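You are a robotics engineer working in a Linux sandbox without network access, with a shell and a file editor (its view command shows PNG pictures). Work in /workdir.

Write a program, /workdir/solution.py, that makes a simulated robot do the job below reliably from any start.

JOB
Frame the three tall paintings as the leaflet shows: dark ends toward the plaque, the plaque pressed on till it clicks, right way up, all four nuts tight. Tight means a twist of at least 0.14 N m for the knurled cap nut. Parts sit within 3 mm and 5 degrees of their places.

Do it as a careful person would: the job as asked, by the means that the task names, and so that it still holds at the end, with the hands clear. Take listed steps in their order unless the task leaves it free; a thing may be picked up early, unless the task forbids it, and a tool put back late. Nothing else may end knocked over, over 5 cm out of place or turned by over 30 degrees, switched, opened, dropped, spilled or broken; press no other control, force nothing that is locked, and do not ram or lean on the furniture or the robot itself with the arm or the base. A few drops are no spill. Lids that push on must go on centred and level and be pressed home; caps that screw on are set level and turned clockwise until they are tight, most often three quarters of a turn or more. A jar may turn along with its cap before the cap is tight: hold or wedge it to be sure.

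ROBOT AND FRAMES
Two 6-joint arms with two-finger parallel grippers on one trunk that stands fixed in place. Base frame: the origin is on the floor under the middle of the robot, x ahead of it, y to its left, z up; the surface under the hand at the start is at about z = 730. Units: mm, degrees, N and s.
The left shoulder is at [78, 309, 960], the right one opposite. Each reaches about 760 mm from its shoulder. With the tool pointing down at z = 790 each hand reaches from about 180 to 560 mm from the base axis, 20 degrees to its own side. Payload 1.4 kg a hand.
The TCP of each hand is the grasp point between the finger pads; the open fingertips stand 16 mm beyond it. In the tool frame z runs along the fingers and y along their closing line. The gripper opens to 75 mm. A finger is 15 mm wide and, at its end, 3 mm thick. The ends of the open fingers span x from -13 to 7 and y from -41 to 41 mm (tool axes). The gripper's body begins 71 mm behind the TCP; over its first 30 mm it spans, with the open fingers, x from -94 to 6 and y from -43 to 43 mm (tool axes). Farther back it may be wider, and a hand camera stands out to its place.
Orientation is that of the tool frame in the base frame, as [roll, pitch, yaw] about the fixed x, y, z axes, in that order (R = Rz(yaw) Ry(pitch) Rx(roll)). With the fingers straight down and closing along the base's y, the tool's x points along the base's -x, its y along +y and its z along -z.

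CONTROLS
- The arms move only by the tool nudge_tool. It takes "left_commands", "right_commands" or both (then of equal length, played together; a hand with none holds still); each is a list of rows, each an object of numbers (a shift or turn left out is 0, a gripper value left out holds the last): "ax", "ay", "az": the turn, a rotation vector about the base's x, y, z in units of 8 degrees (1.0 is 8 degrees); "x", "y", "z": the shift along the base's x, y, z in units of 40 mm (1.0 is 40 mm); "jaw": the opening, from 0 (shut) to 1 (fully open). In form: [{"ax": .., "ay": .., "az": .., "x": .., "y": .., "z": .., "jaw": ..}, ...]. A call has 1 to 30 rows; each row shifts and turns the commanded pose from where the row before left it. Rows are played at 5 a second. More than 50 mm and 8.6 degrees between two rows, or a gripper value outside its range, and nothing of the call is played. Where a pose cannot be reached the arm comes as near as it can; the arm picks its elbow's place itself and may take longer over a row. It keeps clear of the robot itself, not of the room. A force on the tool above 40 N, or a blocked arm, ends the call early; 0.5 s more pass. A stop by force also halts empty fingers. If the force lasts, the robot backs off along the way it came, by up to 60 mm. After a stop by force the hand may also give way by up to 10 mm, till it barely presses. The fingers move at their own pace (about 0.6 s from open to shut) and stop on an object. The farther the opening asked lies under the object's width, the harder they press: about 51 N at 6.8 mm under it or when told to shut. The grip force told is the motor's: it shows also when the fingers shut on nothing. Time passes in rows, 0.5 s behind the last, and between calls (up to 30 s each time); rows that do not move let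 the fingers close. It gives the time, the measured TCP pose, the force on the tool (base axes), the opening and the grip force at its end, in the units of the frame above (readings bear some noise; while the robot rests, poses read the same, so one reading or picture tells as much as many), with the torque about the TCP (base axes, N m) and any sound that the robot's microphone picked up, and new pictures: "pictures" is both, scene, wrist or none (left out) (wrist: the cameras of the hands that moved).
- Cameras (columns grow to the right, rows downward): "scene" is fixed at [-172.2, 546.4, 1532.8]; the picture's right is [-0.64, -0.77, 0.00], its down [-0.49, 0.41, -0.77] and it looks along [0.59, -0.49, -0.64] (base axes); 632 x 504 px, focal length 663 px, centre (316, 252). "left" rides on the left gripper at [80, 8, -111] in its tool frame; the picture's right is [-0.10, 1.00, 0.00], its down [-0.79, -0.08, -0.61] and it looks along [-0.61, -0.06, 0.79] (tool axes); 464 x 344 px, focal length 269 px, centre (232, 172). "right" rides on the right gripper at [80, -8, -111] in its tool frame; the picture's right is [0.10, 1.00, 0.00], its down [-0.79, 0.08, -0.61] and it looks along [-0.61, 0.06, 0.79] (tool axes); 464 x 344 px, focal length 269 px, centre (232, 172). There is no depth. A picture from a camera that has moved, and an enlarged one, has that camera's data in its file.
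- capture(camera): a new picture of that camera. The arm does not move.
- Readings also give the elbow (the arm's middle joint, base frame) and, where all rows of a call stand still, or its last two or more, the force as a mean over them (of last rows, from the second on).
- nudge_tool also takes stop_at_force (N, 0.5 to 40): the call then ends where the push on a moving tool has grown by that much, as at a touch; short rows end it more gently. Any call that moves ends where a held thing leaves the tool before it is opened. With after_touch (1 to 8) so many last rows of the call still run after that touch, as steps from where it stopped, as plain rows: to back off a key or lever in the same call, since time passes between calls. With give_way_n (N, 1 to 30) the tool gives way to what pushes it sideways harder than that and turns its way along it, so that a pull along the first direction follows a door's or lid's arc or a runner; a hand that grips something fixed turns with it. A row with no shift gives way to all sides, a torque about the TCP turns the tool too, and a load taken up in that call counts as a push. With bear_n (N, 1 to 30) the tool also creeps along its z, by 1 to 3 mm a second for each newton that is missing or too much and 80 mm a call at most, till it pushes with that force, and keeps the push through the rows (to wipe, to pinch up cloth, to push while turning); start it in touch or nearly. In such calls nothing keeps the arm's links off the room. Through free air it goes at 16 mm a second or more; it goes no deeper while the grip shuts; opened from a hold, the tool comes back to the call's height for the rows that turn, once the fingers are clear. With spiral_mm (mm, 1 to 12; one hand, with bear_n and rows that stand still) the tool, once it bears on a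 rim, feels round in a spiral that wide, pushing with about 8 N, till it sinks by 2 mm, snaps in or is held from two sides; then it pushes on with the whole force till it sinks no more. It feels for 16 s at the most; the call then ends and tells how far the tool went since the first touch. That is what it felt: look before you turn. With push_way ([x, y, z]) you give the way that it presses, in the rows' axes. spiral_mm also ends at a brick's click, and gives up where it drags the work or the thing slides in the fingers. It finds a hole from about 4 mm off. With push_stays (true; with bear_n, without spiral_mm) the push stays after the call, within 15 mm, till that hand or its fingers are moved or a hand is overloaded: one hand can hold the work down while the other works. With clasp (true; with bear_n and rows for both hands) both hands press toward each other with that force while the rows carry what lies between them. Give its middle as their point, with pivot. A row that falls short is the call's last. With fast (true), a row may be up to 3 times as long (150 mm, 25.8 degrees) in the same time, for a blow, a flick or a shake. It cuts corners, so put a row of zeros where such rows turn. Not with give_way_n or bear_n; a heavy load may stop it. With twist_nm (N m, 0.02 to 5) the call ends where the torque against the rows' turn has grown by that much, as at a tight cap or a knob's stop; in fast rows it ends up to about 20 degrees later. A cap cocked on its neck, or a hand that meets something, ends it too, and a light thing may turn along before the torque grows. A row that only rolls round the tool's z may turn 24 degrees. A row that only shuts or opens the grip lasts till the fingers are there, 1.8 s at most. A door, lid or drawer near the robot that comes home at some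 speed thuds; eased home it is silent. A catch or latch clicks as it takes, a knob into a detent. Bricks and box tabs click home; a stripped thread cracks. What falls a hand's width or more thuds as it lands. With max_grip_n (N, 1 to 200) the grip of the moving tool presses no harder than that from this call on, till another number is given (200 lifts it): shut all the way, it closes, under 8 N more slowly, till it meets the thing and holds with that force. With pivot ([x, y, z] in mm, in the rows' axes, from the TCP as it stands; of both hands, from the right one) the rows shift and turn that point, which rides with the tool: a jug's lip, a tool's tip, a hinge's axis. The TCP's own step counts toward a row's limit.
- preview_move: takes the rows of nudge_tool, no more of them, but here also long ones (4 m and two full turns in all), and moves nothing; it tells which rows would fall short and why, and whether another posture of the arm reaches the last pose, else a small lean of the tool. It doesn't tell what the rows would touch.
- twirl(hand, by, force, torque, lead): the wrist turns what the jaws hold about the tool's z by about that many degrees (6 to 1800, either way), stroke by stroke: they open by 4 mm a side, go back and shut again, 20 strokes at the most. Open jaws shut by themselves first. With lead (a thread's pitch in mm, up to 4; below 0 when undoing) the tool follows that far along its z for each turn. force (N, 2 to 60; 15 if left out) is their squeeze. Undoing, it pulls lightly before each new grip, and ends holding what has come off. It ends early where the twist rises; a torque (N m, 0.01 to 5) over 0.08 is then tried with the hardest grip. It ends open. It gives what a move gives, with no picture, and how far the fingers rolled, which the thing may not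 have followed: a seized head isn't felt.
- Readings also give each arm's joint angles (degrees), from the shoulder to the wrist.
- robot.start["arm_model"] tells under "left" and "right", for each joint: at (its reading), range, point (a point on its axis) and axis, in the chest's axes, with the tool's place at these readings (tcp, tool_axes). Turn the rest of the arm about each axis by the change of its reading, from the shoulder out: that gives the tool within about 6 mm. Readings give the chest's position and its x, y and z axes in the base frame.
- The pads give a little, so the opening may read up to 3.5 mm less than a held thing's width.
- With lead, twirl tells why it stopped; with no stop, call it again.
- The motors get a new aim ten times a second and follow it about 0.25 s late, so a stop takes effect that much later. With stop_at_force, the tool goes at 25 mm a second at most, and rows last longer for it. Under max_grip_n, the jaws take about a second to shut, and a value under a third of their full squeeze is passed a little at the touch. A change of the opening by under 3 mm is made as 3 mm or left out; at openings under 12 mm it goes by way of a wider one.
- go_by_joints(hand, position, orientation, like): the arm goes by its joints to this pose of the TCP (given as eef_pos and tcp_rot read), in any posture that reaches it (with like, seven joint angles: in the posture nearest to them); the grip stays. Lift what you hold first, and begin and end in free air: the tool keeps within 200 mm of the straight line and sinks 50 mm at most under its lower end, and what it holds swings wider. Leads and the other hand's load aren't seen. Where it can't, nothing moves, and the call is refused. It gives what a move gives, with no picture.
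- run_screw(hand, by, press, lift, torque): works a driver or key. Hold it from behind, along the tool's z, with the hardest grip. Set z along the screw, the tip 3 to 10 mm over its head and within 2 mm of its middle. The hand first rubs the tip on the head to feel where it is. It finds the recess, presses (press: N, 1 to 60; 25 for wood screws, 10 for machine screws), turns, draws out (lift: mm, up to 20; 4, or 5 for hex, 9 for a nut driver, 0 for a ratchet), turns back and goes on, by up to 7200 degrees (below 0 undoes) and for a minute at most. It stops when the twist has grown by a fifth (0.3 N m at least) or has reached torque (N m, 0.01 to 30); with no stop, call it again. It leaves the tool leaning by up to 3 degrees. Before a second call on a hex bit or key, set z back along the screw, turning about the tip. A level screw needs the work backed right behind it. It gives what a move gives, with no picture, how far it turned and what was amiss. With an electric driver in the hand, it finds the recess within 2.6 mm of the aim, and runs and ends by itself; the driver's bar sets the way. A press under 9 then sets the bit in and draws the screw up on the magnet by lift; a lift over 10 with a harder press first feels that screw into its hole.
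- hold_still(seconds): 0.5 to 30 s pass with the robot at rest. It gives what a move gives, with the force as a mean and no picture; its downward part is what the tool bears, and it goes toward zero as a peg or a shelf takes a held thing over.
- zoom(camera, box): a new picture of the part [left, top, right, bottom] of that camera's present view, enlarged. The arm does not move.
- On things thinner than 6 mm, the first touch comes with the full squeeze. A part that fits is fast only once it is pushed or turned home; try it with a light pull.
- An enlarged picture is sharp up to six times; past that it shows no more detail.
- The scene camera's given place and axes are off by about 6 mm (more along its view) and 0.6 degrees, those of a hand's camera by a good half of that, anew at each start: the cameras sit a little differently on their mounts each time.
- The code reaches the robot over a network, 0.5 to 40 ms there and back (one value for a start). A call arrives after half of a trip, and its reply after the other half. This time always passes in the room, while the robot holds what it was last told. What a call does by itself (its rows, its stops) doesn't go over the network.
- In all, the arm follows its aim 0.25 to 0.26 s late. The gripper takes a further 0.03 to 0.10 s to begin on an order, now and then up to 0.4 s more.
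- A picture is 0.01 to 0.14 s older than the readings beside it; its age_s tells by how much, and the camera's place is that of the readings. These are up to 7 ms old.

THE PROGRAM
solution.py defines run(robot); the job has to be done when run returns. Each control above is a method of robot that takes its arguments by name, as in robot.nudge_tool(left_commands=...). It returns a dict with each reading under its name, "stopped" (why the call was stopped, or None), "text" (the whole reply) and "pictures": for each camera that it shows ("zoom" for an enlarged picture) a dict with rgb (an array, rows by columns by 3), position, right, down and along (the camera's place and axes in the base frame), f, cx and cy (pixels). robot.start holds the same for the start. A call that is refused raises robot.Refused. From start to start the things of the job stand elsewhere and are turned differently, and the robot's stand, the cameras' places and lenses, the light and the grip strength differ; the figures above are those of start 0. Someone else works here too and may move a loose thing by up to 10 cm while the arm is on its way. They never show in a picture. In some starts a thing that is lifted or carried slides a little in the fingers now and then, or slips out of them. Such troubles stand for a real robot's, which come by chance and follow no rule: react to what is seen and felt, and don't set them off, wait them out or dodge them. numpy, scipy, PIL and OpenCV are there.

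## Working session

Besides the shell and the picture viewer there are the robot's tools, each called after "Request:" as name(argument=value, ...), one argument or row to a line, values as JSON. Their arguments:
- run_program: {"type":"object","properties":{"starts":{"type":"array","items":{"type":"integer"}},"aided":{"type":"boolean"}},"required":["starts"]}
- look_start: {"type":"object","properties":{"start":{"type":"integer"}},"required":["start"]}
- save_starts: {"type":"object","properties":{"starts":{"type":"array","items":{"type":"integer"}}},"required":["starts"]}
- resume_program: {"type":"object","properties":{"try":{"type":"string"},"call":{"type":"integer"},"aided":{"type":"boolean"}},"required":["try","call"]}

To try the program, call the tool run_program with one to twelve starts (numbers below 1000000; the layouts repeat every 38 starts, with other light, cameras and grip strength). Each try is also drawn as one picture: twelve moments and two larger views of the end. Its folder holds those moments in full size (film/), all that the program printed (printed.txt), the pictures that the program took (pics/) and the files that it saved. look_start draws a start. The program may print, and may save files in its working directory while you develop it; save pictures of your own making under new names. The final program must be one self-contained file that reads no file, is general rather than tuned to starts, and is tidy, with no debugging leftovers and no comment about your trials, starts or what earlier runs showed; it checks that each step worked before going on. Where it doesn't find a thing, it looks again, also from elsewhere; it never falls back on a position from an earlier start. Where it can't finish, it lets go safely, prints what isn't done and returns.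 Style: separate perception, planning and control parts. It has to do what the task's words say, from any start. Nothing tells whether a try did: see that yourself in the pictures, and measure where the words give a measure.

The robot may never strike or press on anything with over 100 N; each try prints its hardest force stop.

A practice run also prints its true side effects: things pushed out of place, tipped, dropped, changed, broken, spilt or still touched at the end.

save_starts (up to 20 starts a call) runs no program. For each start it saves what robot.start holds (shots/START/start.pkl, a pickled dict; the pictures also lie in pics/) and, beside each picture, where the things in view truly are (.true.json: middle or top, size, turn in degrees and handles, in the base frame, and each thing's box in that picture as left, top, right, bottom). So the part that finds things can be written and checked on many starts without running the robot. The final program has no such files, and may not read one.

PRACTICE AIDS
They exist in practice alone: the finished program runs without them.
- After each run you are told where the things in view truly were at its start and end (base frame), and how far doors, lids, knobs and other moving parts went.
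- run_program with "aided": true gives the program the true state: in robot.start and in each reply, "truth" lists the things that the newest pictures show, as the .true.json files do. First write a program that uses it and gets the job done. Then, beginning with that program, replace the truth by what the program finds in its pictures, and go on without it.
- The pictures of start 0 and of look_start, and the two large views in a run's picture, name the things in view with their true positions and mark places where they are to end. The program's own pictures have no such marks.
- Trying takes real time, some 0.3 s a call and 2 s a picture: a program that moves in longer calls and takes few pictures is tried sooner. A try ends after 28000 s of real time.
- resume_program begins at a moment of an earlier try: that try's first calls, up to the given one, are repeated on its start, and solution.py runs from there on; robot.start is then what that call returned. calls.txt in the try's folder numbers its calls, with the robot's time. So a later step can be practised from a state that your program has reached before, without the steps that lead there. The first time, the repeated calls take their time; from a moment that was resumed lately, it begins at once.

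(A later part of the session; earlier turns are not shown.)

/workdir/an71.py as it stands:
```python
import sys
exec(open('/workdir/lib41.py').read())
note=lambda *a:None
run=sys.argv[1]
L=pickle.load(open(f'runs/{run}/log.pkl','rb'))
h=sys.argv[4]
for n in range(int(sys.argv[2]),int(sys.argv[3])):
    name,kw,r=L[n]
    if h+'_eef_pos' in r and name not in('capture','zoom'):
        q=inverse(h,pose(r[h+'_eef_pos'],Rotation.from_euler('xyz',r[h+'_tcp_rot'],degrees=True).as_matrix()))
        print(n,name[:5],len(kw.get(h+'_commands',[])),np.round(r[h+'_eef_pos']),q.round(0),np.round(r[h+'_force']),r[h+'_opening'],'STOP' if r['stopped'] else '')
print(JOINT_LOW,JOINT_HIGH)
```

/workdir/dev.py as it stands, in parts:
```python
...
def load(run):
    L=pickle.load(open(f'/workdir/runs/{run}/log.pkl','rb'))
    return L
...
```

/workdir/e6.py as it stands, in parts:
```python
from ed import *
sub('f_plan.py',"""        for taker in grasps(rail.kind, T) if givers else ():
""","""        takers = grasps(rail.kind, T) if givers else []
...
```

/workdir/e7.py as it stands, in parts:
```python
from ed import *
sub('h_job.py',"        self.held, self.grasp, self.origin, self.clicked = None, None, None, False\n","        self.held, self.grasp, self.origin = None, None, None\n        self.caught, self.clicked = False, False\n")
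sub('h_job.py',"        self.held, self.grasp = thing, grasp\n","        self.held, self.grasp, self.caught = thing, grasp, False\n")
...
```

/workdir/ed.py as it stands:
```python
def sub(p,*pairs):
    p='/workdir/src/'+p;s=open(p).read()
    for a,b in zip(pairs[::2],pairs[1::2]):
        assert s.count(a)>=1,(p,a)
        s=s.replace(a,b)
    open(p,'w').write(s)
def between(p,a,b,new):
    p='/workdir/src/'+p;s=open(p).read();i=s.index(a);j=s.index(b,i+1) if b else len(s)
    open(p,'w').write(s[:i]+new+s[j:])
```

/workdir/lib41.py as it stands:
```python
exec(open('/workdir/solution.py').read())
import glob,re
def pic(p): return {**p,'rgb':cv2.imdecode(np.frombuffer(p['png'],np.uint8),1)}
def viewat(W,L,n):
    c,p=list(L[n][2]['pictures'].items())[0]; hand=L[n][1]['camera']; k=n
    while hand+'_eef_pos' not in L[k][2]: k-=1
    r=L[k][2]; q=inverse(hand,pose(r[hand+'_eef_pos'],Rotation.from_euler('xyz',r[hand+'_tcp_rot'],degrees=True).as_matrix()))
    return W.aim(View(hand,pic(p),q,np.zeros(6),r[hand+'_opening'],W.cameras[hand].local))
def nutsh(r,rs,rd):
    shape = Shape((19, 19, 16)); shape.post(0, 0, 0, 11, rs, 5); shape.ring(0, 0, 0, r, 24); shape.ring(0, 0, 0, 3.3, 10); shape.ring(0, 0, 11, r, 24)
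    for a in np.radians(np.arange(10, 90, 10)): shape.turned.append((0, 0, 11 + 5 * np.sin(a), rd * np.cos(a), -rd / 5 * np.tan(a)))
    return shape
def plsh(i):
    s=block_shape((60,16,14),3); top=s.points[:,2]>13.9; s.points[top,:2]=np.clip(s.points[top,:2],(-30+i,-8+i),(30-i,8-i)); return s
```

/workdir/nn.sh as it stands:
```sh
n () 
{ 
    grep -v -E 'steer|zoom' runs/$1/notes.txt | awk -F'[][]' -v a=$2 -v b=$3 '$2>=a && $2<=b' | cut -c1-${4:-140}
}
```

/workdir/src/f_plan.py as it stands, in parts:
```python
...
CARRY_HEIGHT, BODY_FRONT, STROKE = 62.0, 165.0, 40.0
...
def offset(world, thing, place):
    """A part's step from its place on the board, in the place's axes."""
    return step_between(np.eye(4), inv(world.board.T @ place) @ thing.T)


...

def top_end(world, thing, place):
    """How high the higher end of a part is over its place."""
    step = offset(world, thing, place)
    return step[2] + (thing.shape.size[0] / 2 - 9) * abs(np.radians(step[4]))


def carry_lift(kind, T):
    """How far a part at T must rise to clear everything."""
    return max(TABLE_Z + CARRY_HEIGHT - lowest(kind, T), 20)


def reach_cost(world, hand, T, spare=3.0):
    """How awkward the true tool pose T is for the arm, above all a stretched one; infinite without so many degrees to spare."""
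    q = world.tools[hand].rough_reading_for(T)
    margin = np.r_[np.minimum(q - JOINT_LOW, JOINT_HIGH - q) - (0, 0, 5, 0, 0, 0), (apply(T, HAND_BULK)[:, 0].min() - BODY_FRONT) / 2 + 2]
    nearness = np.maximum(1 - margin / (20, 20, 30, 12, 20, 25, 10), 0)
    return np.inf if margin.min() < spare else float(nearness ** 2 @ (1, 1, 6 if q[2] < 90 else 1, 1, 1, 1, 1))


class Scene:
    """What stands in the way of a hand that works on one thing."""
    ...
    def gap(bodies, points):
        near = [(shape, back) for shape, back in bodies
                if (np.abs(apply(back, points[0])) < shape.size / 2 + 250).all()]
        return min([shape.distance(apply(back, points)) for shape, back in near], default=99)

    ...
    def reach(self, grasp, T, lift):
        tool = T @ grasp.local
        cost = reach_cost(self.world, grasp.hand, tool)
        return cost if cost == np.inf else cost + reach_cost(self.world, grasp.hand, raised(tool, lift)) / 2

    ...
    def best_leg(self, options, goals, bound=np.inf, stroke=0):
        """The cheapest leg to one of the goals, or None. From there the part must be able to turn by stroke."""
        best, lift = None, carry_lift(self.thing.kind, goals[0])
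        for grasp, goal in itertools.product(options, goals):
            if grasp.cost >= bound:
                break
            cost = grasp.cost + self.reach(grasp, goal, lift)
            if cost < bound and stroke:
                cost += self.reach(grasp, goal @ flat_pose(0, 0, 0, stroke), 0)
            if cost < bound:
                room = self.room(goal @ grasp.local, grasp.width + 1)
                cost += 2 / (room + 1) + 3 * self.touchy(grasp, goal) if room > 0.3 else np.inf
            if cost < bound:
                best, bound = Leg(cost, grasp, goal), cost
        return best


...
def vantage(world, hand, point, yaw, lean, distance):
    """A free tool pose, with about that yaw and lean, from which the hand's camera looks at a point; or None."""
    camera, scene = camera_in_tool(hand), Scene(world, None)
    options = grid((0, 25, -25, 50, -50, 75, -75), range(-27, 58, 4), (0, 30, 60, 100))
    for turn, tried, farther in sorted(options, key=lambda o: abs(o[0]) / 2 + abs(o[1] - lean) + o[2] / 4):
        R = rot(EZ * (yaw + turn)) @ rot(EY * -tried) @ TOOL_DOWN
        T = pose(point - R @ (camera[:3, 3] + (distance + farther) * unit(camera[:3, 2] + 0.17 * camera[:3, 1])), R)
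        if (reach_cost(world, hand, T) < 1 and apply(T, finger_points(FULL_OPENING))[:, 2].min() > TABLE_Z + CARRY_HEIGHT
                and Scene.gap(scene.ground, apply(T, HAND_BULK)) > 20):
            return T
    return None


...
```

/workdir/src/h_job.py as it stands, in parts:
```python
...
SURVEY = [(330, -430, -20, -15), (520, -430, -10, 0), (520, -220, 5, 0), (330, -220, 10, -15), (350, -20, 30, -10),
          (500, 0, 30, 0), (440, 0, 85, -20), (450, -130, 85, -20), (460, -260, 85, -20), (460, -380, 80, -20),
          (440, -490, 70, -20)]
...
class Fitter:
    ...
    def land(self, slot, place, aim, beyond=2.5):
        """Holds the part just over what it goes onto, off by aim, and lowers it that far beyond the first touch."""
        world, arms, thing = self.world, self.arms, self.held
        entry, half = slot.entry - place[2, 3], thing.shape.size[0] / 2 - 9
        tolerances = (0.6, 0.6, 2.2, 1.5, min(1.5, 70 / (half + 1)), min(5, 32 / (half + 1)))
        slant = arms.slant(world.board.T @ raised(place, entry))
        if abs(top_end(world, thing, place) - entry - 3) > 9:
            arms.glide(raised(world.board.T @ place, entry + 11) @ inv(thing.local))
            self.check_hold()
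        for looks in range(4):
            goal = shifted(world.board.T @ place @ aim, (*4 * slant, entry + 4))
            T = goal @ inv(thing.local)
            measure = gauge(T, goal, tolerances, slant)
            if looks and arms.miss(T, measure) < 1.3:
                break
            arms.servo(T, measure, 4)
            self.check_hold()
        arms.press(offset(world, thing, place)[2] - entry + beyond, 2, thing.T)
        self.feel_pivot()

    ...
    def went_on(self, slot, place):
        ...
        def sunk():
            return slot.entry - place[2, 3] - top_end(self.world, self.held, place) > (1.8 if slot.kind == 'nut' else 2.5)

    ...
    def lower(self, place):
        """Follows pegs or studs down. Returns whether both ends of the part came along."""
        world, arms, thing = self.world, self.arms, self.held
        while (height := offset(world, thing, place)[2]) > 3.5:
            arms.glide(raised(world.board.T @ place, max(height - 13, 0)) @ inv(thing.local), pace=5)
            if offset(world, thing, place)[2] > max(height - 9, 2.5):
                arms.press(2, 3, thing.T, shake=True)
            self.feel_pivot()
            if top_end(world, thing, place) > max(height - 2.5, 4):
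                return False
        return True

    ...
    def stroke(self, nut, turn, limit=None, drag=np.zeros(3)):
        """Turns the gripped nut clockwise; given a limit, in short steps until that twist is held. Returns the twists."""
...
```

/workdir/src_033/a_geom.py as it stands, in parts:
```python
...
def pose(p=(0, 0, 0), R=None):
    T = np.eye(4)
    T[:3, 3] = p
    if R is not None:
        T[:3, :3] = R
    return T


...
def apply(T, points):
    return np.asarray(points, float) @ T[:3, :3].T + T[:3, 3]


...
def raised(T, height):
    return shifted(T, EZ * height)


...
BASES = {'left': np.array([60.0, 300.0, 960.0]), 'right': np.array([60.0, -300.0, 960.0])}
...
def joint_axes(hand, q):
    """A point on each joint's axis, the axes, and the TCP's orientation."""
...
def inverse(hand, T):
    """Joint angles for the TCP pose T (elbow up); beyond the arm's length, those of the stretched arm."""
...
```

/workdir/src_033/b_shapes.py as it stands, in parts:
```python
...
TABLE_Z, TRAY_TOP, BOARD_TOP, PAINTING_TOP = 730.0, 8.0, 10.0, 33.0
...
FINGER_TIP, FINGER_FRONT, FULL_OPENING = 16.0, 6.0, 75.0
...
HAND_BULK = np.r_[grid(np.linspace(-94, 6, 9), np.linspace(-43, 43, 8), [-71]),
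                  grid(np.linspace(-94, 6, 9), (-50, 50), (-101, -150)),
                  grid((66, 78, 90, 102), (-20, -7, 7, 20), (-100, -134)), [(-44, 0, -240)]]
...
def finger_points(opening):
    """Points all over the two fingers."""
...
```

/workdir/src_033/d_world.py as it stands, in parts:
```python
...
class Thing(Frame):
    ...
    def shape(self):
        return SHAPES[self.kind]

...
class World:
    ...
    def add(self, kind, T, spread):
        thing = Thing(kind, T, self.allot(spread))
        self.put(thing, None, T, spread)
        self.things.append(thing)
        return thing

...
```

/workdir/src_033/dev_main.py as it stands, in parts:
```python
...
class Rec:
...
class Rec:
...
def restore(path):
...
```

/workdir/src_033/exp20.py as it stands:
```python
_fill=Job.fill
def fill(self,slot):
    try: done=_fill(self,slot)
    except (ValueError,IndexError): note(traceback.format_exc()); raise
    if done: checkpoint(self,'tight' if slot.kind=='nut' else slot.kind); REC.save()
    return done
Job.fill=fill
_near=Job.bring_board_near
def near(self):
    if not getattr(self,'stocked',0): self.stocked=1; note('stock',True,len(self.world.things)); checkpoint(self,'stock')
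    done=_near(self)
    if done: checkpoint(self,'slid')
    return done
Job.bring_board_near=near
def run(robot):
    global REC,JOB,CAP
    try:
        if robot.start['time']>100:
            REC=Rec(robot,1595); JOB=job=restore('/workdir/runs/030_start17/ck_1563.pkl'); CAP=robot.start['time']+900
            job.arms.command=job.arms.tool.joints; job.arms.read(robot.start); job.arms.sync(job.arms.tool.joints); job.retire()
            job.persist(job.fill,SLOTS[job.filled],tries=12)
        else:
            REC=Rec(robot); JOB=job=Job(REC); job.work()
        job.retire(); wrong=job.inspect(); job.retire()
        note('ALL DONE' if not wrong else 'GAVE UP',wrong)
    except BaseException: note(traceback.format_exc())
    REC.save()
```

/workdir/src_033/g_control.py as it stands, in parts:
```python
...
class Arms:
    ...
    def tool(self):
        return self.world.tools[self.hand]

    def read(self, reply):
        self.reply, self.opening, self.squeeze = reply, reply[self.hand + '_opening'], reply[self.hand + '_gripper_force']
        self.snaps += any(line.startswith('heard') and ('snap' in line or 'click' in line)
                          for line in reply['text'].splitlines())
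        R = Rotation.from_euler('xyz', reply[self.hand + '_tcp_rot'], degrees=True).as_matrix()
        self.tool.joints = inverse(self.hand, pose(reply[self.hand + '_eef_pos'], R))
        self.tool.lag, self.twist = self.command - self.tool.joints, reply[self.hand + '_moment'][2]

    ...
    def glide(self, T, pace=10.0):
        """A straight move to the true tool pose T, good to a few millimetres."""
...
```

```bash
cd /workdir && source nn.sh; n 033_start89 1800 1990 150 | grep -E 'stroke|!!|CHECK'; echo; n 033_start91 1790 2138 150 | grep -E 'stroke|!!|CHECK'; echo; n 033_start98 2080 2307 150 | grep -E 'stroke|!!|CHECK'
```

```text
[1808] stroke 3.94 [0.13] 16.8 4.36 [-0.66 -0.07]
[1820] stroke 3.52 [0.09] 16.8 4.38 [-0.65  0.21]
[1832] stroke 3.18 [0.08] 16.8 4.35 [-0.81  0.21]
[1855] stroke 2.74 [0.03 0.1  0.13 0.11 0.13 0.11 0.15 0.13 0.12 0.1  0.09 0.1 ] 16.8 4.36 [-0.89  0.26]
[1878] stroke 2.35 [0.06 0.11 0.09 0.11 0.1  0.13 0.1  0.08 0.09 0.06 0.09 0.1 ] 16.8 4.4 [-0.86  0.13]
[1904] stroke 1.96 [0.1  0.1  0.08 0.12 0.1  0.12 0.09 0.13 0.11 0.11 0.09 0.08] 16.8 4.45 [-1.04  0.16]
[1928] stroke 1.54 [0.11 0.1  0.08 0.15 0.11 0.09 0.13 0.14 0.13 0.1  0.17 0.37] 16.8 4.41 [-0.99  0.3 ]
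[1945] !! nudge_tool stopped in row 2 (right hand): the held thing left the tool; the commanded pose is now the measured one ['stopped in row 2 (right
[1947] stroke 1.2 [0.38 0.12] 0.0 4.32 [-1.06  0.51]
[1962] !! nudge_tool stopped in row 1 (right hand): the held thing left the tool; the commanded pose is now the measured one ['stopped in row 1 (right
[1964] stroke 1.02 [0.32 0.08] 0.0 4.91 [-1.43 -0.95]
[1971] CHECKPOINT tight t 2598.8 cpu 126.32

[1795] stroke 4.61 [0.08] 17.1 0.51 [0.25 0.21]
[1809] stroke 4.37 [0.1] 16.7 0.52 [0.17 0.3 ]
[1822] stroke 4.2 [0.11] 17.1 0.49 [0.15 0.34]
[1838] stroke 4.05 [0.1] 16.7 0.41 [0.11 0.41]
[1851] stroke 3.8 [0.11] 16.7 0.51 [0.13 0.45]
[1865] stroke 3.59 [0.06] 16.7 0.47 [0.3 0.3]
[1877] stroke 3.46 [0.06] 17.4 0.4 [0.26 0.48]
[1893] stroke 3.19 [0.11] 17.7 0.39 [0.44 0.71]
[1906] stroke 2.92 [0.1] 18.0 0.35 [0.43 0.82]
[1921] stroke 2.66 [0.09] 17.4 0.36 [0.42 0.75]
[1942] stroke 2.52 [0.12 0.09 0.13 0.1  0.14 0.11] 16.7 0.33 [0.51 1.02]
[1962] stroke 2.28 [0.09 0.11 0.11 0.12 0.13 0.13] 16.7 0.21 [0.45 1.23]
[1979] stroke 1.97 [0.11 0.1  0.1  0.12 0.07 0.12] 16.7 0.17 [0.52 1.26]
[1997] stroke 1.76 [0.08 0.07 0.13 0.1  0.1  0.08] 16.7 0.13 [0.68 1.31]
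[2018] stroke 1.63 [0.09 0.11 0.09 0.11 0.07 0.07] 16.7 0.15 [0.52 1.4 ]
[2036] stroke 1.4 [0.11 0.13 0.13 0.11 0.11 0.11] 16.7 0.02 [0.61 1.7 ]
[2057] stroke 1.3 [0.1  0.11 0.13 0.12 0.11 0.13] 16.7 0.0 [0.65 1.64]
[2077] stroke 1.04 [0.12 0.14 0.1  0.14 0.14 0.12] 16.7 0.17 [0.41 1.23]
[2094] stroke 0.97 [0.12 0.14 0.09 0.16 0.13 0.2 ] 16.7 0.05 [0.55 1.44]
[2111] !! nudge_tool stopped in row 4 (left hand): the held thing left the tool; the commanded pose is now the measured one ['stopped in row 4 (left h
[2113] stroke 0.82 [0.27 0.39 0.09 0.29] 0.0 0.14 [0.25 1.42]
[2120] CHECKPOINT tight t 2769.8 cpu 130.04

[2090] stroke 4.1 [0.08] 16.7 90.05 [-0.84  0.83]
[2105] stroke 3.92 [0.1] 17.0 90.0 [-1.    1.17]
[2119] stroke 3.57 [0.06] 17.0 89.98 [-1.08  1.14]
[2142] stroke 3.16 [0.1  0.1  0.11 0.1  0.08 0.1  0.12 0.09 0.09] 17.0 89.96 [-0.97  1.28]
[2166] stroke 2.9 [0.12 0.12 0.11 0.12 0.09 0.1  0.11 0.1  0.1 ] 17.0 89.95 [-1.19  1.3 ]
[2190] stroke 2.58 [0.08 0.09 0.12 0.13 0.1  0.09 0.09 0.09 0.12] 16.7 89.92 [-1.31  1.62]
[2214] stroke 2.39 [0.09 0.11 0.11 0.07 0.06 0.11 0.1  0.12 0.14] 17.0 90.09 [-1.23  1.39]
[2238] stroke 2.04 [0.07 0.11 0.13 0.13 0.08 0.14 0.1  0.06 0.11] 17.0 89.94 [-1.43  1.5 ]
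[2259] stroke 1.65 [0.1  0.11 0.13 0.1  0.13 0.07 0.08 0.11 0.13] 16.7 89.98 [-1.3   1.48]
[2280] !! nudge_tool stopped in row 4 (left hand): the held thing left the tool; the commanded pose is now the measured one ['stopped in row 4 (left h
[2281] !! go_by_joints stopped (left hand): the held thing left the tool; the commanded pose is now the measured one ['stopped (left hand): the held t
[2282] stroke 1.37 [0.1  0.13 0.1  0.14 0.33 0.45] 0.0 89.97 [-1.31  1.7 ]
[2289] CHECKPOINT tight t 3068.4 cpu 145.94
```

```bash
cd /workdir && python3 an71.py 033_start79 1438 1460 right | cut -c1-170; python3 - <<'E'
exec(open('/workdir/lib41.py').read())
for run in sorted(glob.glob('/workdir/runs/03[013]_start*')):
    L=pickle.load(open(run+'/log.pkl','rb'))
    for n,(name,kw,r) in L.items():
        t=r.get('text','')
        if "robot's body" in t or 'meet' in t:
            h='left' if 'left_commands' in kw or kw.get('hand')=='left' else 'right'
            T=pose(r[h+'_eef_pos'],Rotation.from_euler('xyz',r[h+'_tcp_rot'],degrees=True).as_matrix());q=inverse(h,T);P=joint_axes(h,q)[0];B=apply(T,HAND_BULK)
            print(run[-11:],n,h,T[:3,3].round(),q.round(),'elbow',P[2].round(),'wrist',P[3].round(),P[4].round(),'bulk',B[B[:,0].argmin()].round(),[l[:150] for l in t.split('\n') if "body" in l or 'meet' in l][:1])
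E
grep -h -E 'REFUSED|out of reach' runs/033*/notes.txt | cut -c1-260
```

```text
1438 nudge 5 [ 475. -157.  812.] [20. 44. 82. 46.  8. 40.] [-3. -2. -1.] 38.9 
1441 nudge 16 [227.  16. 818.] [61. 54. 68. 75.  3.  6.] [2. 3. 0.] 74.8 STOP
1442 go_by 0 [229.  16. 817.] [61. 54. 68. 75.  3.  6.] [-1. -2.  0.] 74.8 
1443 hold_ 0 [229.  16. 817.] [61. 54. 68. 75.  3.  6.] [-1. -3. -1.] 74.8 
1444 nudge 13 [ 289. -136.  822.] [ 34.  19. 120.  38.   3.   4.] [ 5.  3. -1.] 74.8 
1445 go_by 0 [ 290. -135.  822.] [ 34.  19. 120.  37.   3.   4.] [ 6.  5. -1.] 74.8 
1446 hold_ 0 [ 290. -136.  822.] [ 34.  19. 120.  37.   3.   4.] [ 6.  4. -2.] 74.8 
1448 nudge 13 [209.  13. 824.] [63. 52. 71. 76.  3.  2.] [ -5. -10.   0.] 74.8 
1449 go_by 0 [209.  12. 826.] [63. 52. 71. 76.  3.  2.] [1. 2. 0.] 74.8 
1450 hold_ 0 [209.  12. 826.] [63. 52. 71. 76.  3.  2.] [1. 3. 1.] 74.8 
1451 hold_ 0 [209.  12. 826.] [63. 52. 71. 76.  3.  2.] [1. 2. 1.] 74.8 
1454 nudge 17 [306.  -6. 817.] [ 54.  33. 100.  44.   4.  72.] [ 3.  6. -1.] 74.8 
1455 go_by 0 [306.  -6. 817.] [ 54.  33. 100.  44.   4.  73.] [ 2.  7. -3.] 74.8 
1456 hold_ 0 [306.  -6. 817.] [ 54.  33. 100.  44.   4.  73.] [ 4.  6. -1.] 74.8 
1459 nudge 12 [223.  80. 819.] [67. 37. 91. 41.  7. 25.] [-1. -7.  1.] 33.1 
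[-100.  -40.   22.  -84.  -80. -115.] [100. 110. 170.  84.  80. 115.]
030_start19 1588 left [222. 188. 810.] [-43.  16. 131.  42.   3. -27.] elbow [ 128.  235. 1213.] wrist [ 260.  111. 1038.] [251. 120. 965.] bulk [180. 260. 927.] ["left hand out of reach, approached as far as the arm can: row 17 (row 17: the arm would meet the robot's body; short by 5.0 mm and 1.0 degrees)"]
031_start48 1803 left [213. 388. 854.] [  8.  -8. 145.  49.   8. -79.] elbow [  43.  297. 1221.] wrist [ 253.  329. 1085.] [ 246.  328. 1011.] bulk [172. 465. 969.] ["left hand out of reach, approached as far as the arm can: row 6 (row 6: the arm would meet the robot's body; short by 5.0 mm and 3.0 degrees)"]
033_start79 1441 right [227.  16. 818.] [61. 54. 68. 75.  3.  6.] elbow [ 173.  -95. 1114.] wrist [ 288.  115. 1032.] [277.  95. 962.] bulk [192. -42. 945.] ["stopped in row 16 (right hand): the arm was blocked (arm near the robot's body); the commanded pose is now the measured one"]
033_start79 1448 right [209.  13. 824.] [63. 52. 71. 76.  3.  2.] elbow [ 163.  -96. 1122.] wrist [ 271.  116. 1037.] [260.  94. 967.] bulk [171. -40. 953.] ["right hand out of reach, approached as far as the arm can: row 12 (row 12: the arm would meet the robot's body; short by 7.0 mm and 2.0 degrees)"]
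033_start84 1245 left [214.  60. 816.] [-39.  11. 140.  23. -17.  96.] elbow [ 115.  256. 1219.] wrist [ 248.  147. 1035.] [254. 142. 961.] bulk [152.  19. 940.] ["left hand out of reach, approached as far as the arm can: row 27 (row 27: the arm would meet the robot's body; short by 3.0 mm and 3.0 degrees)"]
[1448] !! nudge_tool None ["right hand out of reach, approached as far as the arm can: row 12 (row 12: the arm would meet the robot's body; short by 7.0 mm and 2.0 degrees)", 'stops so far: 1']
[1450] !! REFUSED go_by_joints it found no way there; nothing moved
[1245] !! nudge_tool None ["left hand out of reach, approached as far as the arm can: row 27 (row 27: the arm would meet the robot's body; short by 3.0 mm and 3.0 degrees)"]
[1247] !! REFUSED go_by_joints it found no way there; nothing moved
[398] !! REFUSED go_by_joints it found no way there; nothing moved
[1278] !! REFUSED go_by_joints it found no way there; nothing moved
```

```bash
cd /workdir && python3 - <<'E'
exec(open('/workdir/lib41.py').read())
R=[]
for run in sorted(glob.glob('/workdir/runs/03[013]_start*')):
    L=pickle.load(open(run+'/log.pkl','rb'));r1=[]
    for n,(name,kw,r) in L.items():
        if name!='go_by_joints':continue
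        h=kw['hand'];T=pose(r[h+'_eef_pos'],Rotation.from_euler('xyz',r[h+'_tcp_rot'],degrees=True).as_matrix());q=inverse(h,T);P=joint_axes(h,q)[0];B=apply(T,HAND_BULK);b=B[B[:,0].argmin()]
        r1.append((run[-11:],n,h,b,P[2],q))
    R+=r1
def show(key,k=9):
    seen=set()
    for x in sorted(R,key=key):
        if x[0] in seen: continue
        seen.add(x[0]);print(x[0],x[1],x[2],'bulk',x[3].round(),'elbow',x[4].round(),x[5].round())
        if len(seen)>=k:break
show(lambda x:x[3][0]+1000*(abs(x[3][1])>120));print()
show(lambda x:np.hypot(x[4][0],x[4][1]));print()
show(lambda x:-abs(x[5][0]))
E
```

```text
033_start84 1246 left bulk [153.  19. 940.] elbow [ 115.  256. 1219.] [-39.  11. 140.  23. -17.  97.]
031_start45 947 left bulk [164.  20. 924.] elbow [ 158.  203. 1196.] [-45.  27. 110.  44.  -2.  66.]
031_start39 745 left bulk [164.  24. 993.] elbow [ 184.  178. 1175.] [-44.  36.  96.  68. -18.  40.]
031_start73 553 right bulk [ 164.  -98. 1005.] elbow [ 171. -184. 1183.] [ 46.  32.  95.  73.   7. -15.]
033_start96 855 left bulk [166.  46. 946.] elbow [ 158.  206. 1197.] [-44.  26. 111.  41.   2.  57.]
033_start89 550 left bulk [167.  62. 954.] elbow [ 155.  219. 1202.] [-40.  23. 110.  49.  -7.  54.]
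031_start52 697 left bulk [168. -46. 963.] elbow [ 180.  143. 1155.] [-53.  42.  79.  63.  -7.  45.]
030_start14 167 left bulk [168.  70. 947.] elbow [ 146.  237. 1209.] [-36.  19. 123.  37.  -1.  63.]
031_start65 103 left bulk [171.  75. 952.] elbow [ 166.  226. 1200.] [-35.  24. 115.  48. -13.  55.]

033_start79 2006 right bulk [182. 206. 940.] elbow [ 152.  -76. 1102.] [68. 57. 55. 59.  9. 44.]
031_start38 1724 right bulk [182. 109. 921.] elbow [ 150.  -86. 1117.] [67. 53. 64. 62.  2. 96.]
031_start48 968 right bulk [200. 190. 936.] elbow [ 148. -103. 1137.] [66. 48. 73. 49.  6. 24.]
033_start96 1288 right bulk [187.  12. 936.] elbow [ 153.  -97. 1128.] [65. 51. 69. 53.  3.  3.]
033_start89 1670 right bulk [202. 185. 931.] elbow [ 163.  -83. 1105.] [65. 57. 57. 61.  8. 45.]
033_start92 681 left bulk [ 176. -195.  893.] elbow [ 169.   70. 1081.] [-65.  63.  44.  58.  27.  61.]
030_start32 2214 right bulk [201. 112. 878.] elbow [ 166.  -79. 1097.] [ 64.  59.  58.  64.   9. 106.]
033_start91 1621 right bulk [222.  49. 916.] elbow [ 167.  -84. 1104.] [64. 57. 56. 48.  3.  4.]
031_start65 1007 left bulk [ 187. -201.  894.] elbow [ 179.   57. 1045.] [-64.  71.  27.  66.  26.  58.]

033_start79 2006 right bulk [182. 206. 940.] elbow [ 152.  -76. 1102.] [68. 57. 55. 59.  9. 44.]
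031_start38 1724 right bulk [182. 109. 921.] elbow [ 150.  -86. 1117.] [67. 53. 64. 62.  2. 96.]
031_start48 968 right bulk [200. 190. 936.] elbow [ 148. -103. 1137.] [66. 48. 73. 49.  6. 24.]
033_start96 1288 right bulk [187.  12. 936.] elbow [ 153.  -97. 1128.] [65. 51. 69. 53.  3.  3.]
033_start89 1670 right bulk [202. 185. 931.] elbow [ 163.  -83. 1105.] [65. 57. 57. 61.  8. 45.]
033_start92 681 left bulk [ 176. -195.  893.] elbow [ 169.   70. 1081.] [-65.  63.  44.  58.  27.  61.]
030_start32 2214 right bulk [201. 112. 878.] elbow [ 166.  -79. 1097.] [ 64.  59.  58.  64.   9. 106.]
031_start65 1007 left bulk [ 187. -201.  894.] elbow [ 179.   57. 1045.] [-64.  71.  27.  66.  26.  58.]
033_start91 1621 right bulk [222.  49. 916.] elbow [ 167.  -84. 1104.] [64. 57. 56. 48.  3.  4.]
```

```bash
cd /workdir && python3 - <<'E'
from ed import *
between('f_plan.py','def top_end(','def carry_lift','''def end_heights(world, thing, place):
    """How high the lower and the higher end of a part are over its place."""
    step = offset(world, thing, place)
    return step[2] + np.array([-1, 1]) * (thing.shape.size[0] / 2 - 9) * abs(np.radians(step[4]))


''')
sub('h_job.py','''        if abs(top_end(world, thing, place) - entry - 3) > 9:
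''','''        (low, high), astray = end_heights(world, thing, place), np.hypot(*offset(world, thing, place)[:2]) > 7
        if astray and low < entry + 6:
            arms.glide(raised(arms.tool.T, entry + 14 - low))
        if astray or abs(high - entry - 3) > 9:
''',
"slot.entry - place[2, 3] - top_end(self.world, self.held, place) >","slot.entry - place[2, 3] - end_heights(self.world, self.held, place)[1] >",
"if top_end(world, thing, place) > max(","if end_heights(world, thing, place)[1] > max(")
sub('f_plan.py','''        if (reach_cost(world, hand, T) < 1 and apply(T, finger_points(FULL_OPENING))[:, 2].min() > TABLE_Z + CARRY_HEIGHT
                and Scene.gap(scene.ground, apply(T, HAND_BULK)) > 20):
''','''        fingers, bulk = apply(T, finger_points(FULL_OPENING)), apply(T, HAND_BULK)
        if (reach_cost(world, hand, T) < 1 and fingers[:, 2].min() > TABLE_Z + CARRY_HEIGHT
                and bulk[:, 0].min() > BODY_FRONT + 20 and Scene.gap(scene.ground, bulk) > 20):
''')
sub('exp20.py',"REC=Rec(robot,1595); JOB=job=restore('/workdir/runs/030_start17/ck_1563.pkl')","REC=Rec(robot,505); JOB=job=restore('/workdir/runs/033_start97/ck_473.pkl')")
E
grep -n top_end src/[a-h]_*.py src/dev_main.py; ./build.sh exp20; python3 - <<'E'
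exec(open('/workdir/lib41.py').read())
W=restore('/workdir/runs/033_start79/ck_97.pkl').world
W.fixtures.pop('leaflet')
for x in (215,240,280,400,560,620,660):
    row=''
    for y in range(-560,561,80):
        p=np.array([x,y,745.]);k=0
        for turn in (0,60,-60):
            k+=any(vantage(W,h,p,np.degrees(np.arctan2(*(p-BASES[h])[1::-1]))+turn,0,180) is not None for h in BASES)
        row+=str(k)
    print(x,row)
print([[vantage(W,h,np.array([x,y*s,745.]),yaw*s,lean,290) is not None for x,y,yaw,lean in SURVEY].count(True) for h,s in (('right',1),('left',-1))])
E
sed -n '503,507p' runs/033_start97/calls.txt | cut -c1-120
```

```text
215 220023333330022
240 233233333332332
280 333333333333333
400 333333333333333
560 333333333333333
620 133333303333330
660 003333000033300
[11, 11]
503 634.8 s nudge_tool
504 635.5 s go_by_joints
505 636.5 s hold_still
506 642.0 s nudge_tool
507 642.8 s go_by_joints
```

Request:
resume_program(
  try="033_start97",
  call=505,
)

```text
start 97: the program ran to its end; ended at 1021 s after 301 calls; force stops 0; side effects: none; picture: runs/034_start97/film.png
truly, at the start (base frame, mm): frame back board middle [529.0, 19.0, 752.0], turned -90.0 degrees; mounting cleat middle [424.0, -144.0, 745.0], turned 92.0 degrees; tall orange painting middle [600.0, -260.0, 746.0], turned -90.0 degrees; mounting cleat middle [452.0, -234.0, 745.0], turned -90.0 degrees; tall pink painting middle [600.0, -342.0, 746.0], turned -90.0 degrees; mounting cleat middle [452.0, -300.0, 745.0], turned -90.0 degrees; tall blue painting middle [600.0, -178.0, 746.0], turned -90.0 degrees; long frame rail middle [530.0, 411.0, 750.0], turned 0.0 degrees; short frame rail middle [530.0, 315.0, 750.0], turned 0.0 degrees; long frame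 rail middle [530.0, 363.0, 750.0], turned 0.0 degrees; short frame rail middle [530.0, 267.0, 750.0], turned 0.0 degrees; title plaque middle [453.0, -368.0, 745.0], turned -72.0 degrees; knurled cap nut middle [372.0, 292.0, 738.0], turned 147.0 degrees; knurled cap nut middle [503.0, 210.0, 746.0], turned -90.0 degrees; knurled cap nut middle [557.0, 226.0, 746.0], turned -99.0 degrees; knurled cap nut middle [609.0, 185.0, 746.0], turned 83.0 degrees
truly, at the end (base frame, mm): frame back board middle [429.0, 16.0, 752.0], turned -89.0 degrees; tall orange painting middle [437.0, 79.0, 755.0], turned -89.0 degrees; tall pink painting middle [440.0, 15.0, 755.0], turned -89.0 degrees; tall blue painting middle [439.0, -49.0, 755.0], turned -89.0 degrees; long frame rail middle [530.0, 411.0, 750.0], turned 0.0 degrees; short frame rail middle [530.0, 315.0, 750.0], turned 0.0 degrees; long frame rail middle [530.0, 363.0, 750.0], turned 0.0 degrees; short frame rail middle [530.0, 267.0, 750.0], turned 0.0 degrees; title plaque middle [363.0, 15.0, 748.0], turned -90.0 degrees; knurled cap nut middle [372.0, 292.0, 738.0], turned 147.0 degrees; knurled cap nut middle [503.0, 210.0, 746.0], turned -90.0 degrees; knurled cap nut middle [557.0, 226.0, 746.0], turned -99.0 degrees; knurled cap nut middle [609.0, 185.0, 746.0], turned 83.0 degrees; frame rail board middle [530.0, 305.0, 734.0], turned -90.0 degrees; canvas board middle [530.0, -260.0, 734.0], turned -90.0 degrees
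```

```bash
cd /workdir && source nn.sh; n 034_start97 500 900 150 | grep -v -E 'follow|align|landed|shaken|sink' | head -50
```

```text
[517] examine plaque [ 442.53 -369.49  745.49] 1.24 1 0.03 0.2 12.04 [ 444.56 -367.2   750.39]
[522] examine plaque [ 442.53 -369.5   745.5 ] 1.23 2 0.04 0.1 14.74 [ 443.47 -367.32  751.31]
[527] examine plaque [ 442.53 -369.5   745.5 ] 1.23 3 0.03 0.05 15.08 [ 442.97 -367.68  751.82]
[547] found plaque [ 471.09 -353.92  746.2 ] 0.22 False
[552] examine plaque [ 470.85 -354.02  746.42] 0.48 1 0.74 0.73 0.64 [ 469.26 -354.27  740.28]
[552] votes 0.0
[557] examine plaque [ 471.22 -354.    745.73] 0.3 2 0.65 0.66 0.81 [ 470.98 -354.28  738.49]
[557] votes 0.0
[562] examine plaque [ 471.31 -354.02  745.58] 0.1 3 0.58 0.58 0.31 [ 471.18 -354.13  738.4 ]
[562] rolled 89.28 [ 470.69 -353.99  745.95]
[562] ===== plaque right False 2.56 28.0 0 [ 458.13 -355.89  742.79] 36.0
[584] lifted 0.65  [-0.41  0.84 -0.21  0.14]
[592] set down [-2.42  0.48 -0.67  0.79 -0.05 -0.2 ]
[599]    jumped plaque 0.24 0.58 [ -3.68 -12.82   0.76  -0.15  -0.11  -0.14]
[599]    jumped plaque 0.52 0.66 [ 2.81 -2.09 -2.35  0.2  -0.12  0.06]
[604] examine plaque [ 454.89 -368.37  746.31] 0.87 1 0.57 0.59 1.47 [ 455.67 -368.29  740.28]
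[609] examine plaque [ 454.65 -367.92  746.71] 1.18 2 0.6 0.6 1.48 [ 454.88 -368.32  740.64]
[609] votes 0.0
[614] examine plaque [ 454.88 -367.89  746.57] 1.07 3 0.61 0.59 0.85 [ 455.32 -367.85  740.16]
[614] rolled 87.69 [ 455.41 -367.95  746.36]
[614]    ground plaque [-0.36  2.32  0.  ]
[614] ===== plaque right False 5.27 74.0 66 [ 457.87 -362.96  741.39] 25.0
[636] lifted 0.83  [-0.7  -0.6  -0.2  -0.15]
[642]    jumped plaque 0.72 0.86 [-0.01  0.43 -0.1   5.3  -0.16  0.04]
[645] set down [-2.09 -0.99  1.2  -0.82  0.01 -0.04]
[657] examine plaque [ 455.58 -365.61  747.28] 1.16 1 0.69 0.72 0.23 [ 456.92 -366.32  738.5 ]
[662] examine plaque [ 456.04 -366.13  746.24] 1.74 2 0.71 0.74 1.1 [ 456.68 -366.19  738.27]
[667] examine plaque [ 456.19 -365.98  745.93] 1.29 3 0.7 0.71 0.86 [ 456.61 -366.27  738.42]
[667] votes -0.77
[667]    ground plaque [-0.93 -1.18  0.52]
[667] ===== plaque right False 2.08 30.0 0 [ 458. -344.  738.] 0.0
[690] lifted 0.61  [-0.45 -0.93 -1.78 -0.02]
[698] set down [-2.73  0.61  0.37  0.08  0.71 -0.  ]
[710] examine plaque [ 455.39 -343.69  745.65] 0.48 1 0.68 0.72 0.63 [ 455.81 -343.94  738.02]
[715] examine plaque [ 455.2  -343.71  745.37] 1.07 2 0.69 0.71 1.76 [ 455.37 -344.    738.36]
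[720] examine plaque [ 455.25 -343.56  745.23] 1.11 3 0.67 0.68 1.59 [ 455.57 -343.8   738.02]
[720] votes 0.81
[720]    ground plaque [-0.23 -0.39  1.04]
[720] ===== plaque right True 1.27 30.0 0 [350.75  14.63 740.22] 0.03
[741] lifted 0.66  [ 0.3   0.57 -0.54 -0.15]
[748] over 0.54 [ 1.54 -0.61 52.45 -0.73  0.84 -0.5 ] [ 0.16  0.83 -1.06 -0.17]
[763] RETRY
[777] !! nudge_tool None ['heard: snap']
[788] seated? 0.55 [-0.52 -0.78  0.37 -0.31  0.31 -0.19]
[788] CHECKPOINT plaque t 987.4 cpu 33.77
[803] final [np.float64(0.6806217615098458), np.float64(0.7049866600097388), np.float64(0.6796830374209588), np.float64(0.6621474514888083), np.float6
[806] GAVE UP ["a long rail isn't fitted", "a long rail isn't fitted", "a short rail isn't fitted", "a short rail isn't fitted", "a nut isn't fitted",
```

```bash
cd /workdir && python3 - <<'E'
from ed import *
sub('f_plan.py','''            cost = grasp.cost + self.reach(grasp, goal, lift)
''','''            level = abs((goal @ grasp.local)[2, 1]) < 0.3
            cost = grasp.cost + self.reach(grasp, goal, lift) if level else np.inf
''','''        """The cheapest leg to one of the goals, or None. From there the part must be able to turn by stroke."""''',
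'''        """The cheapest leg to one of the goals, or None. There the fingers must be level, and able to turn by stroke."""''')
E
./build.sh exp20; python3 an86.py | cut -c1-100 | awk 'NR>6' | paste - - | head -22; rm -rf src_035; cp -r src src_035
```

```text
470 -354 0: r 60.0 5.4 36 | r 16.0 2.0 0 | r 16.0 1.3 0 | 5	470 -354 45: r 60.0 7.0 25 | r 16.0 2.0 0 | r 16.0 1.3 0 | 3
470 -354 90: r 60.0 4.9 25 | r 16.0 2.0 0 | r 16.0 1.3 0 | 5	470 -354 135: r 60.0 4.9 25 | r 16.0 2.0 0 | r 16.0 1.3 0 | 3
470 -354 180: r 60.0 4.9 25 | r 16.0 2.0 0 | r 16.0 1.3 0 | 3	470 -354 225: r 60.0 4.9 25 | r 16.0 2.0 0 | r 16.0 1.3 0 | 3
470 -354 270: r 60.0 5.2 25 | r 16.0 2.0 0 | r 16.0 1.3 0 | 5	470 -354 315: r 60.0 5.3 36 | r 16.0 2.0 0 | r 16.0 1.3 0 | 5
400 -250 0: r 60.0 6.9 25 | r 16.0 1.3 0 | 3	400 -250 45: r 60.0 6.9 25 | r 16.0 2.0 0 | r 16.0 1.3 0 | 4
400 -250 90: r 60.0 6.9 25 | r 16.0 1.3 0 | 4	400 -250 135: r 60.0 7.7 25 | r 16.0 2.0 0 | r 16.0 1.3 0 | 4
400 -250 180: r 60.0 5.0 25 | r 16.0 1.3 0 | 3	400 -250 225: r 60.0 5.0 25 | r 16.0 1.3 0 | 3
400 -250 270: r 60.0 6.9 25 | r 16.0 1.3 0 | 5	400 -250 315: r 60.0 6.9 25 | r 16.0 2.0 0 | r 16.0 1.3 0 | 4
600 -250 0: r 60.0 13.6 90 | r 60.0 5.2 25 | r 16.0 1.6 0 | 7	600 -250 45: r 14.0 8.7 90 | r 60.0 5.3 25 | r 16.0 2.5 0 | r 16.0 1.3 0 | 5
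600 -250 90: r 14.0 8.5 90 | r 60.0 5.3 25 | r 16.0 1.7 0 | 2	600 -250 135: r 60.0 5.3 25 | r 16.0 2.6 0 | r 16.0 1.3 0 | 2
600 -250 180: r 60.0 5.2 25 | r 16.0 1.7 0 | 1	600 -250 225: r 60.0 5.2 25 | r 16.0 2.6 0 | r 16.0 1.3 0 | 2
600 -250 270: r 14.0 8.6 90 | r 60.0 5.3 25 | r 16.0 1.8 0 | 2	600 -250 315: r 14.0 8.6 90 | r 60.0 5.3 25 | r 16.0 2.6 0 | r 16.0 1.3 0 | 5
560 260 0: r 14.0 7.9 90 | r 60.0 5.2 25 | r 16.0 2.1 0 | r 16.0 1.3 0 | 6	560 260 45: r 14.0 7.9 90 | r 60.0 5.6 25 | r 16.0 2.5 0 | r 16.0 1.3 0 | 7
560 260 90: r 60.0 6.6 36 | r 16.0 2.5 0 | r 16.0 1.3 0 | 6	560 260 135: r 60.0 5.4 25 | r 16.0 2.4 0 | r 16.0 1.3 0 | 3
560 260 180: r 60.0 5.1 25 | r 16.0 2.5 0 | r 16.0 1.3 0 | 2	560 260 225: r 60.0 5.4 25 | r 16.0 2.4 0 | r 16.0 1.3 0 | 2
560 260 270: r 60.0 5.1 25 | r 16.0 2.5 0 | r 16.0 1.3 0 | 5	560 260 315: r 14.0 7.9 90 | r 60.0 5.5 25 | r 16.0 2.4 0 | r 16.0 1.3 0 | 7
430 40 0: l 60.0 10.4 36 | l 60.0 4.1 0 | 9	430 40 45: l 60.0 7.2 25 | l 60.0 4.5 0 | 7
430 40 90: l 60.0 10.3 25 | l 16.0 5.9 0 | l 16.0 2.9 0 | 4	430 40 135: r 60.0 14.0 25 | r 60.0 4.6 0 | 9
430 40 180: l 60.0 10.3 25 | l 16.0 5.9 0 | l 16.0 2.9 0 | 6	430 40 225: l 60.0 7.2 25 | l 60.0 4.5 0 | 9
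430 40 270: r 60.0 9.8 25 | l 16.0 7.3 0 | 5	430 40 315: r 60.0 15.8 25 | r 60.0 4.6 0 | 6
```

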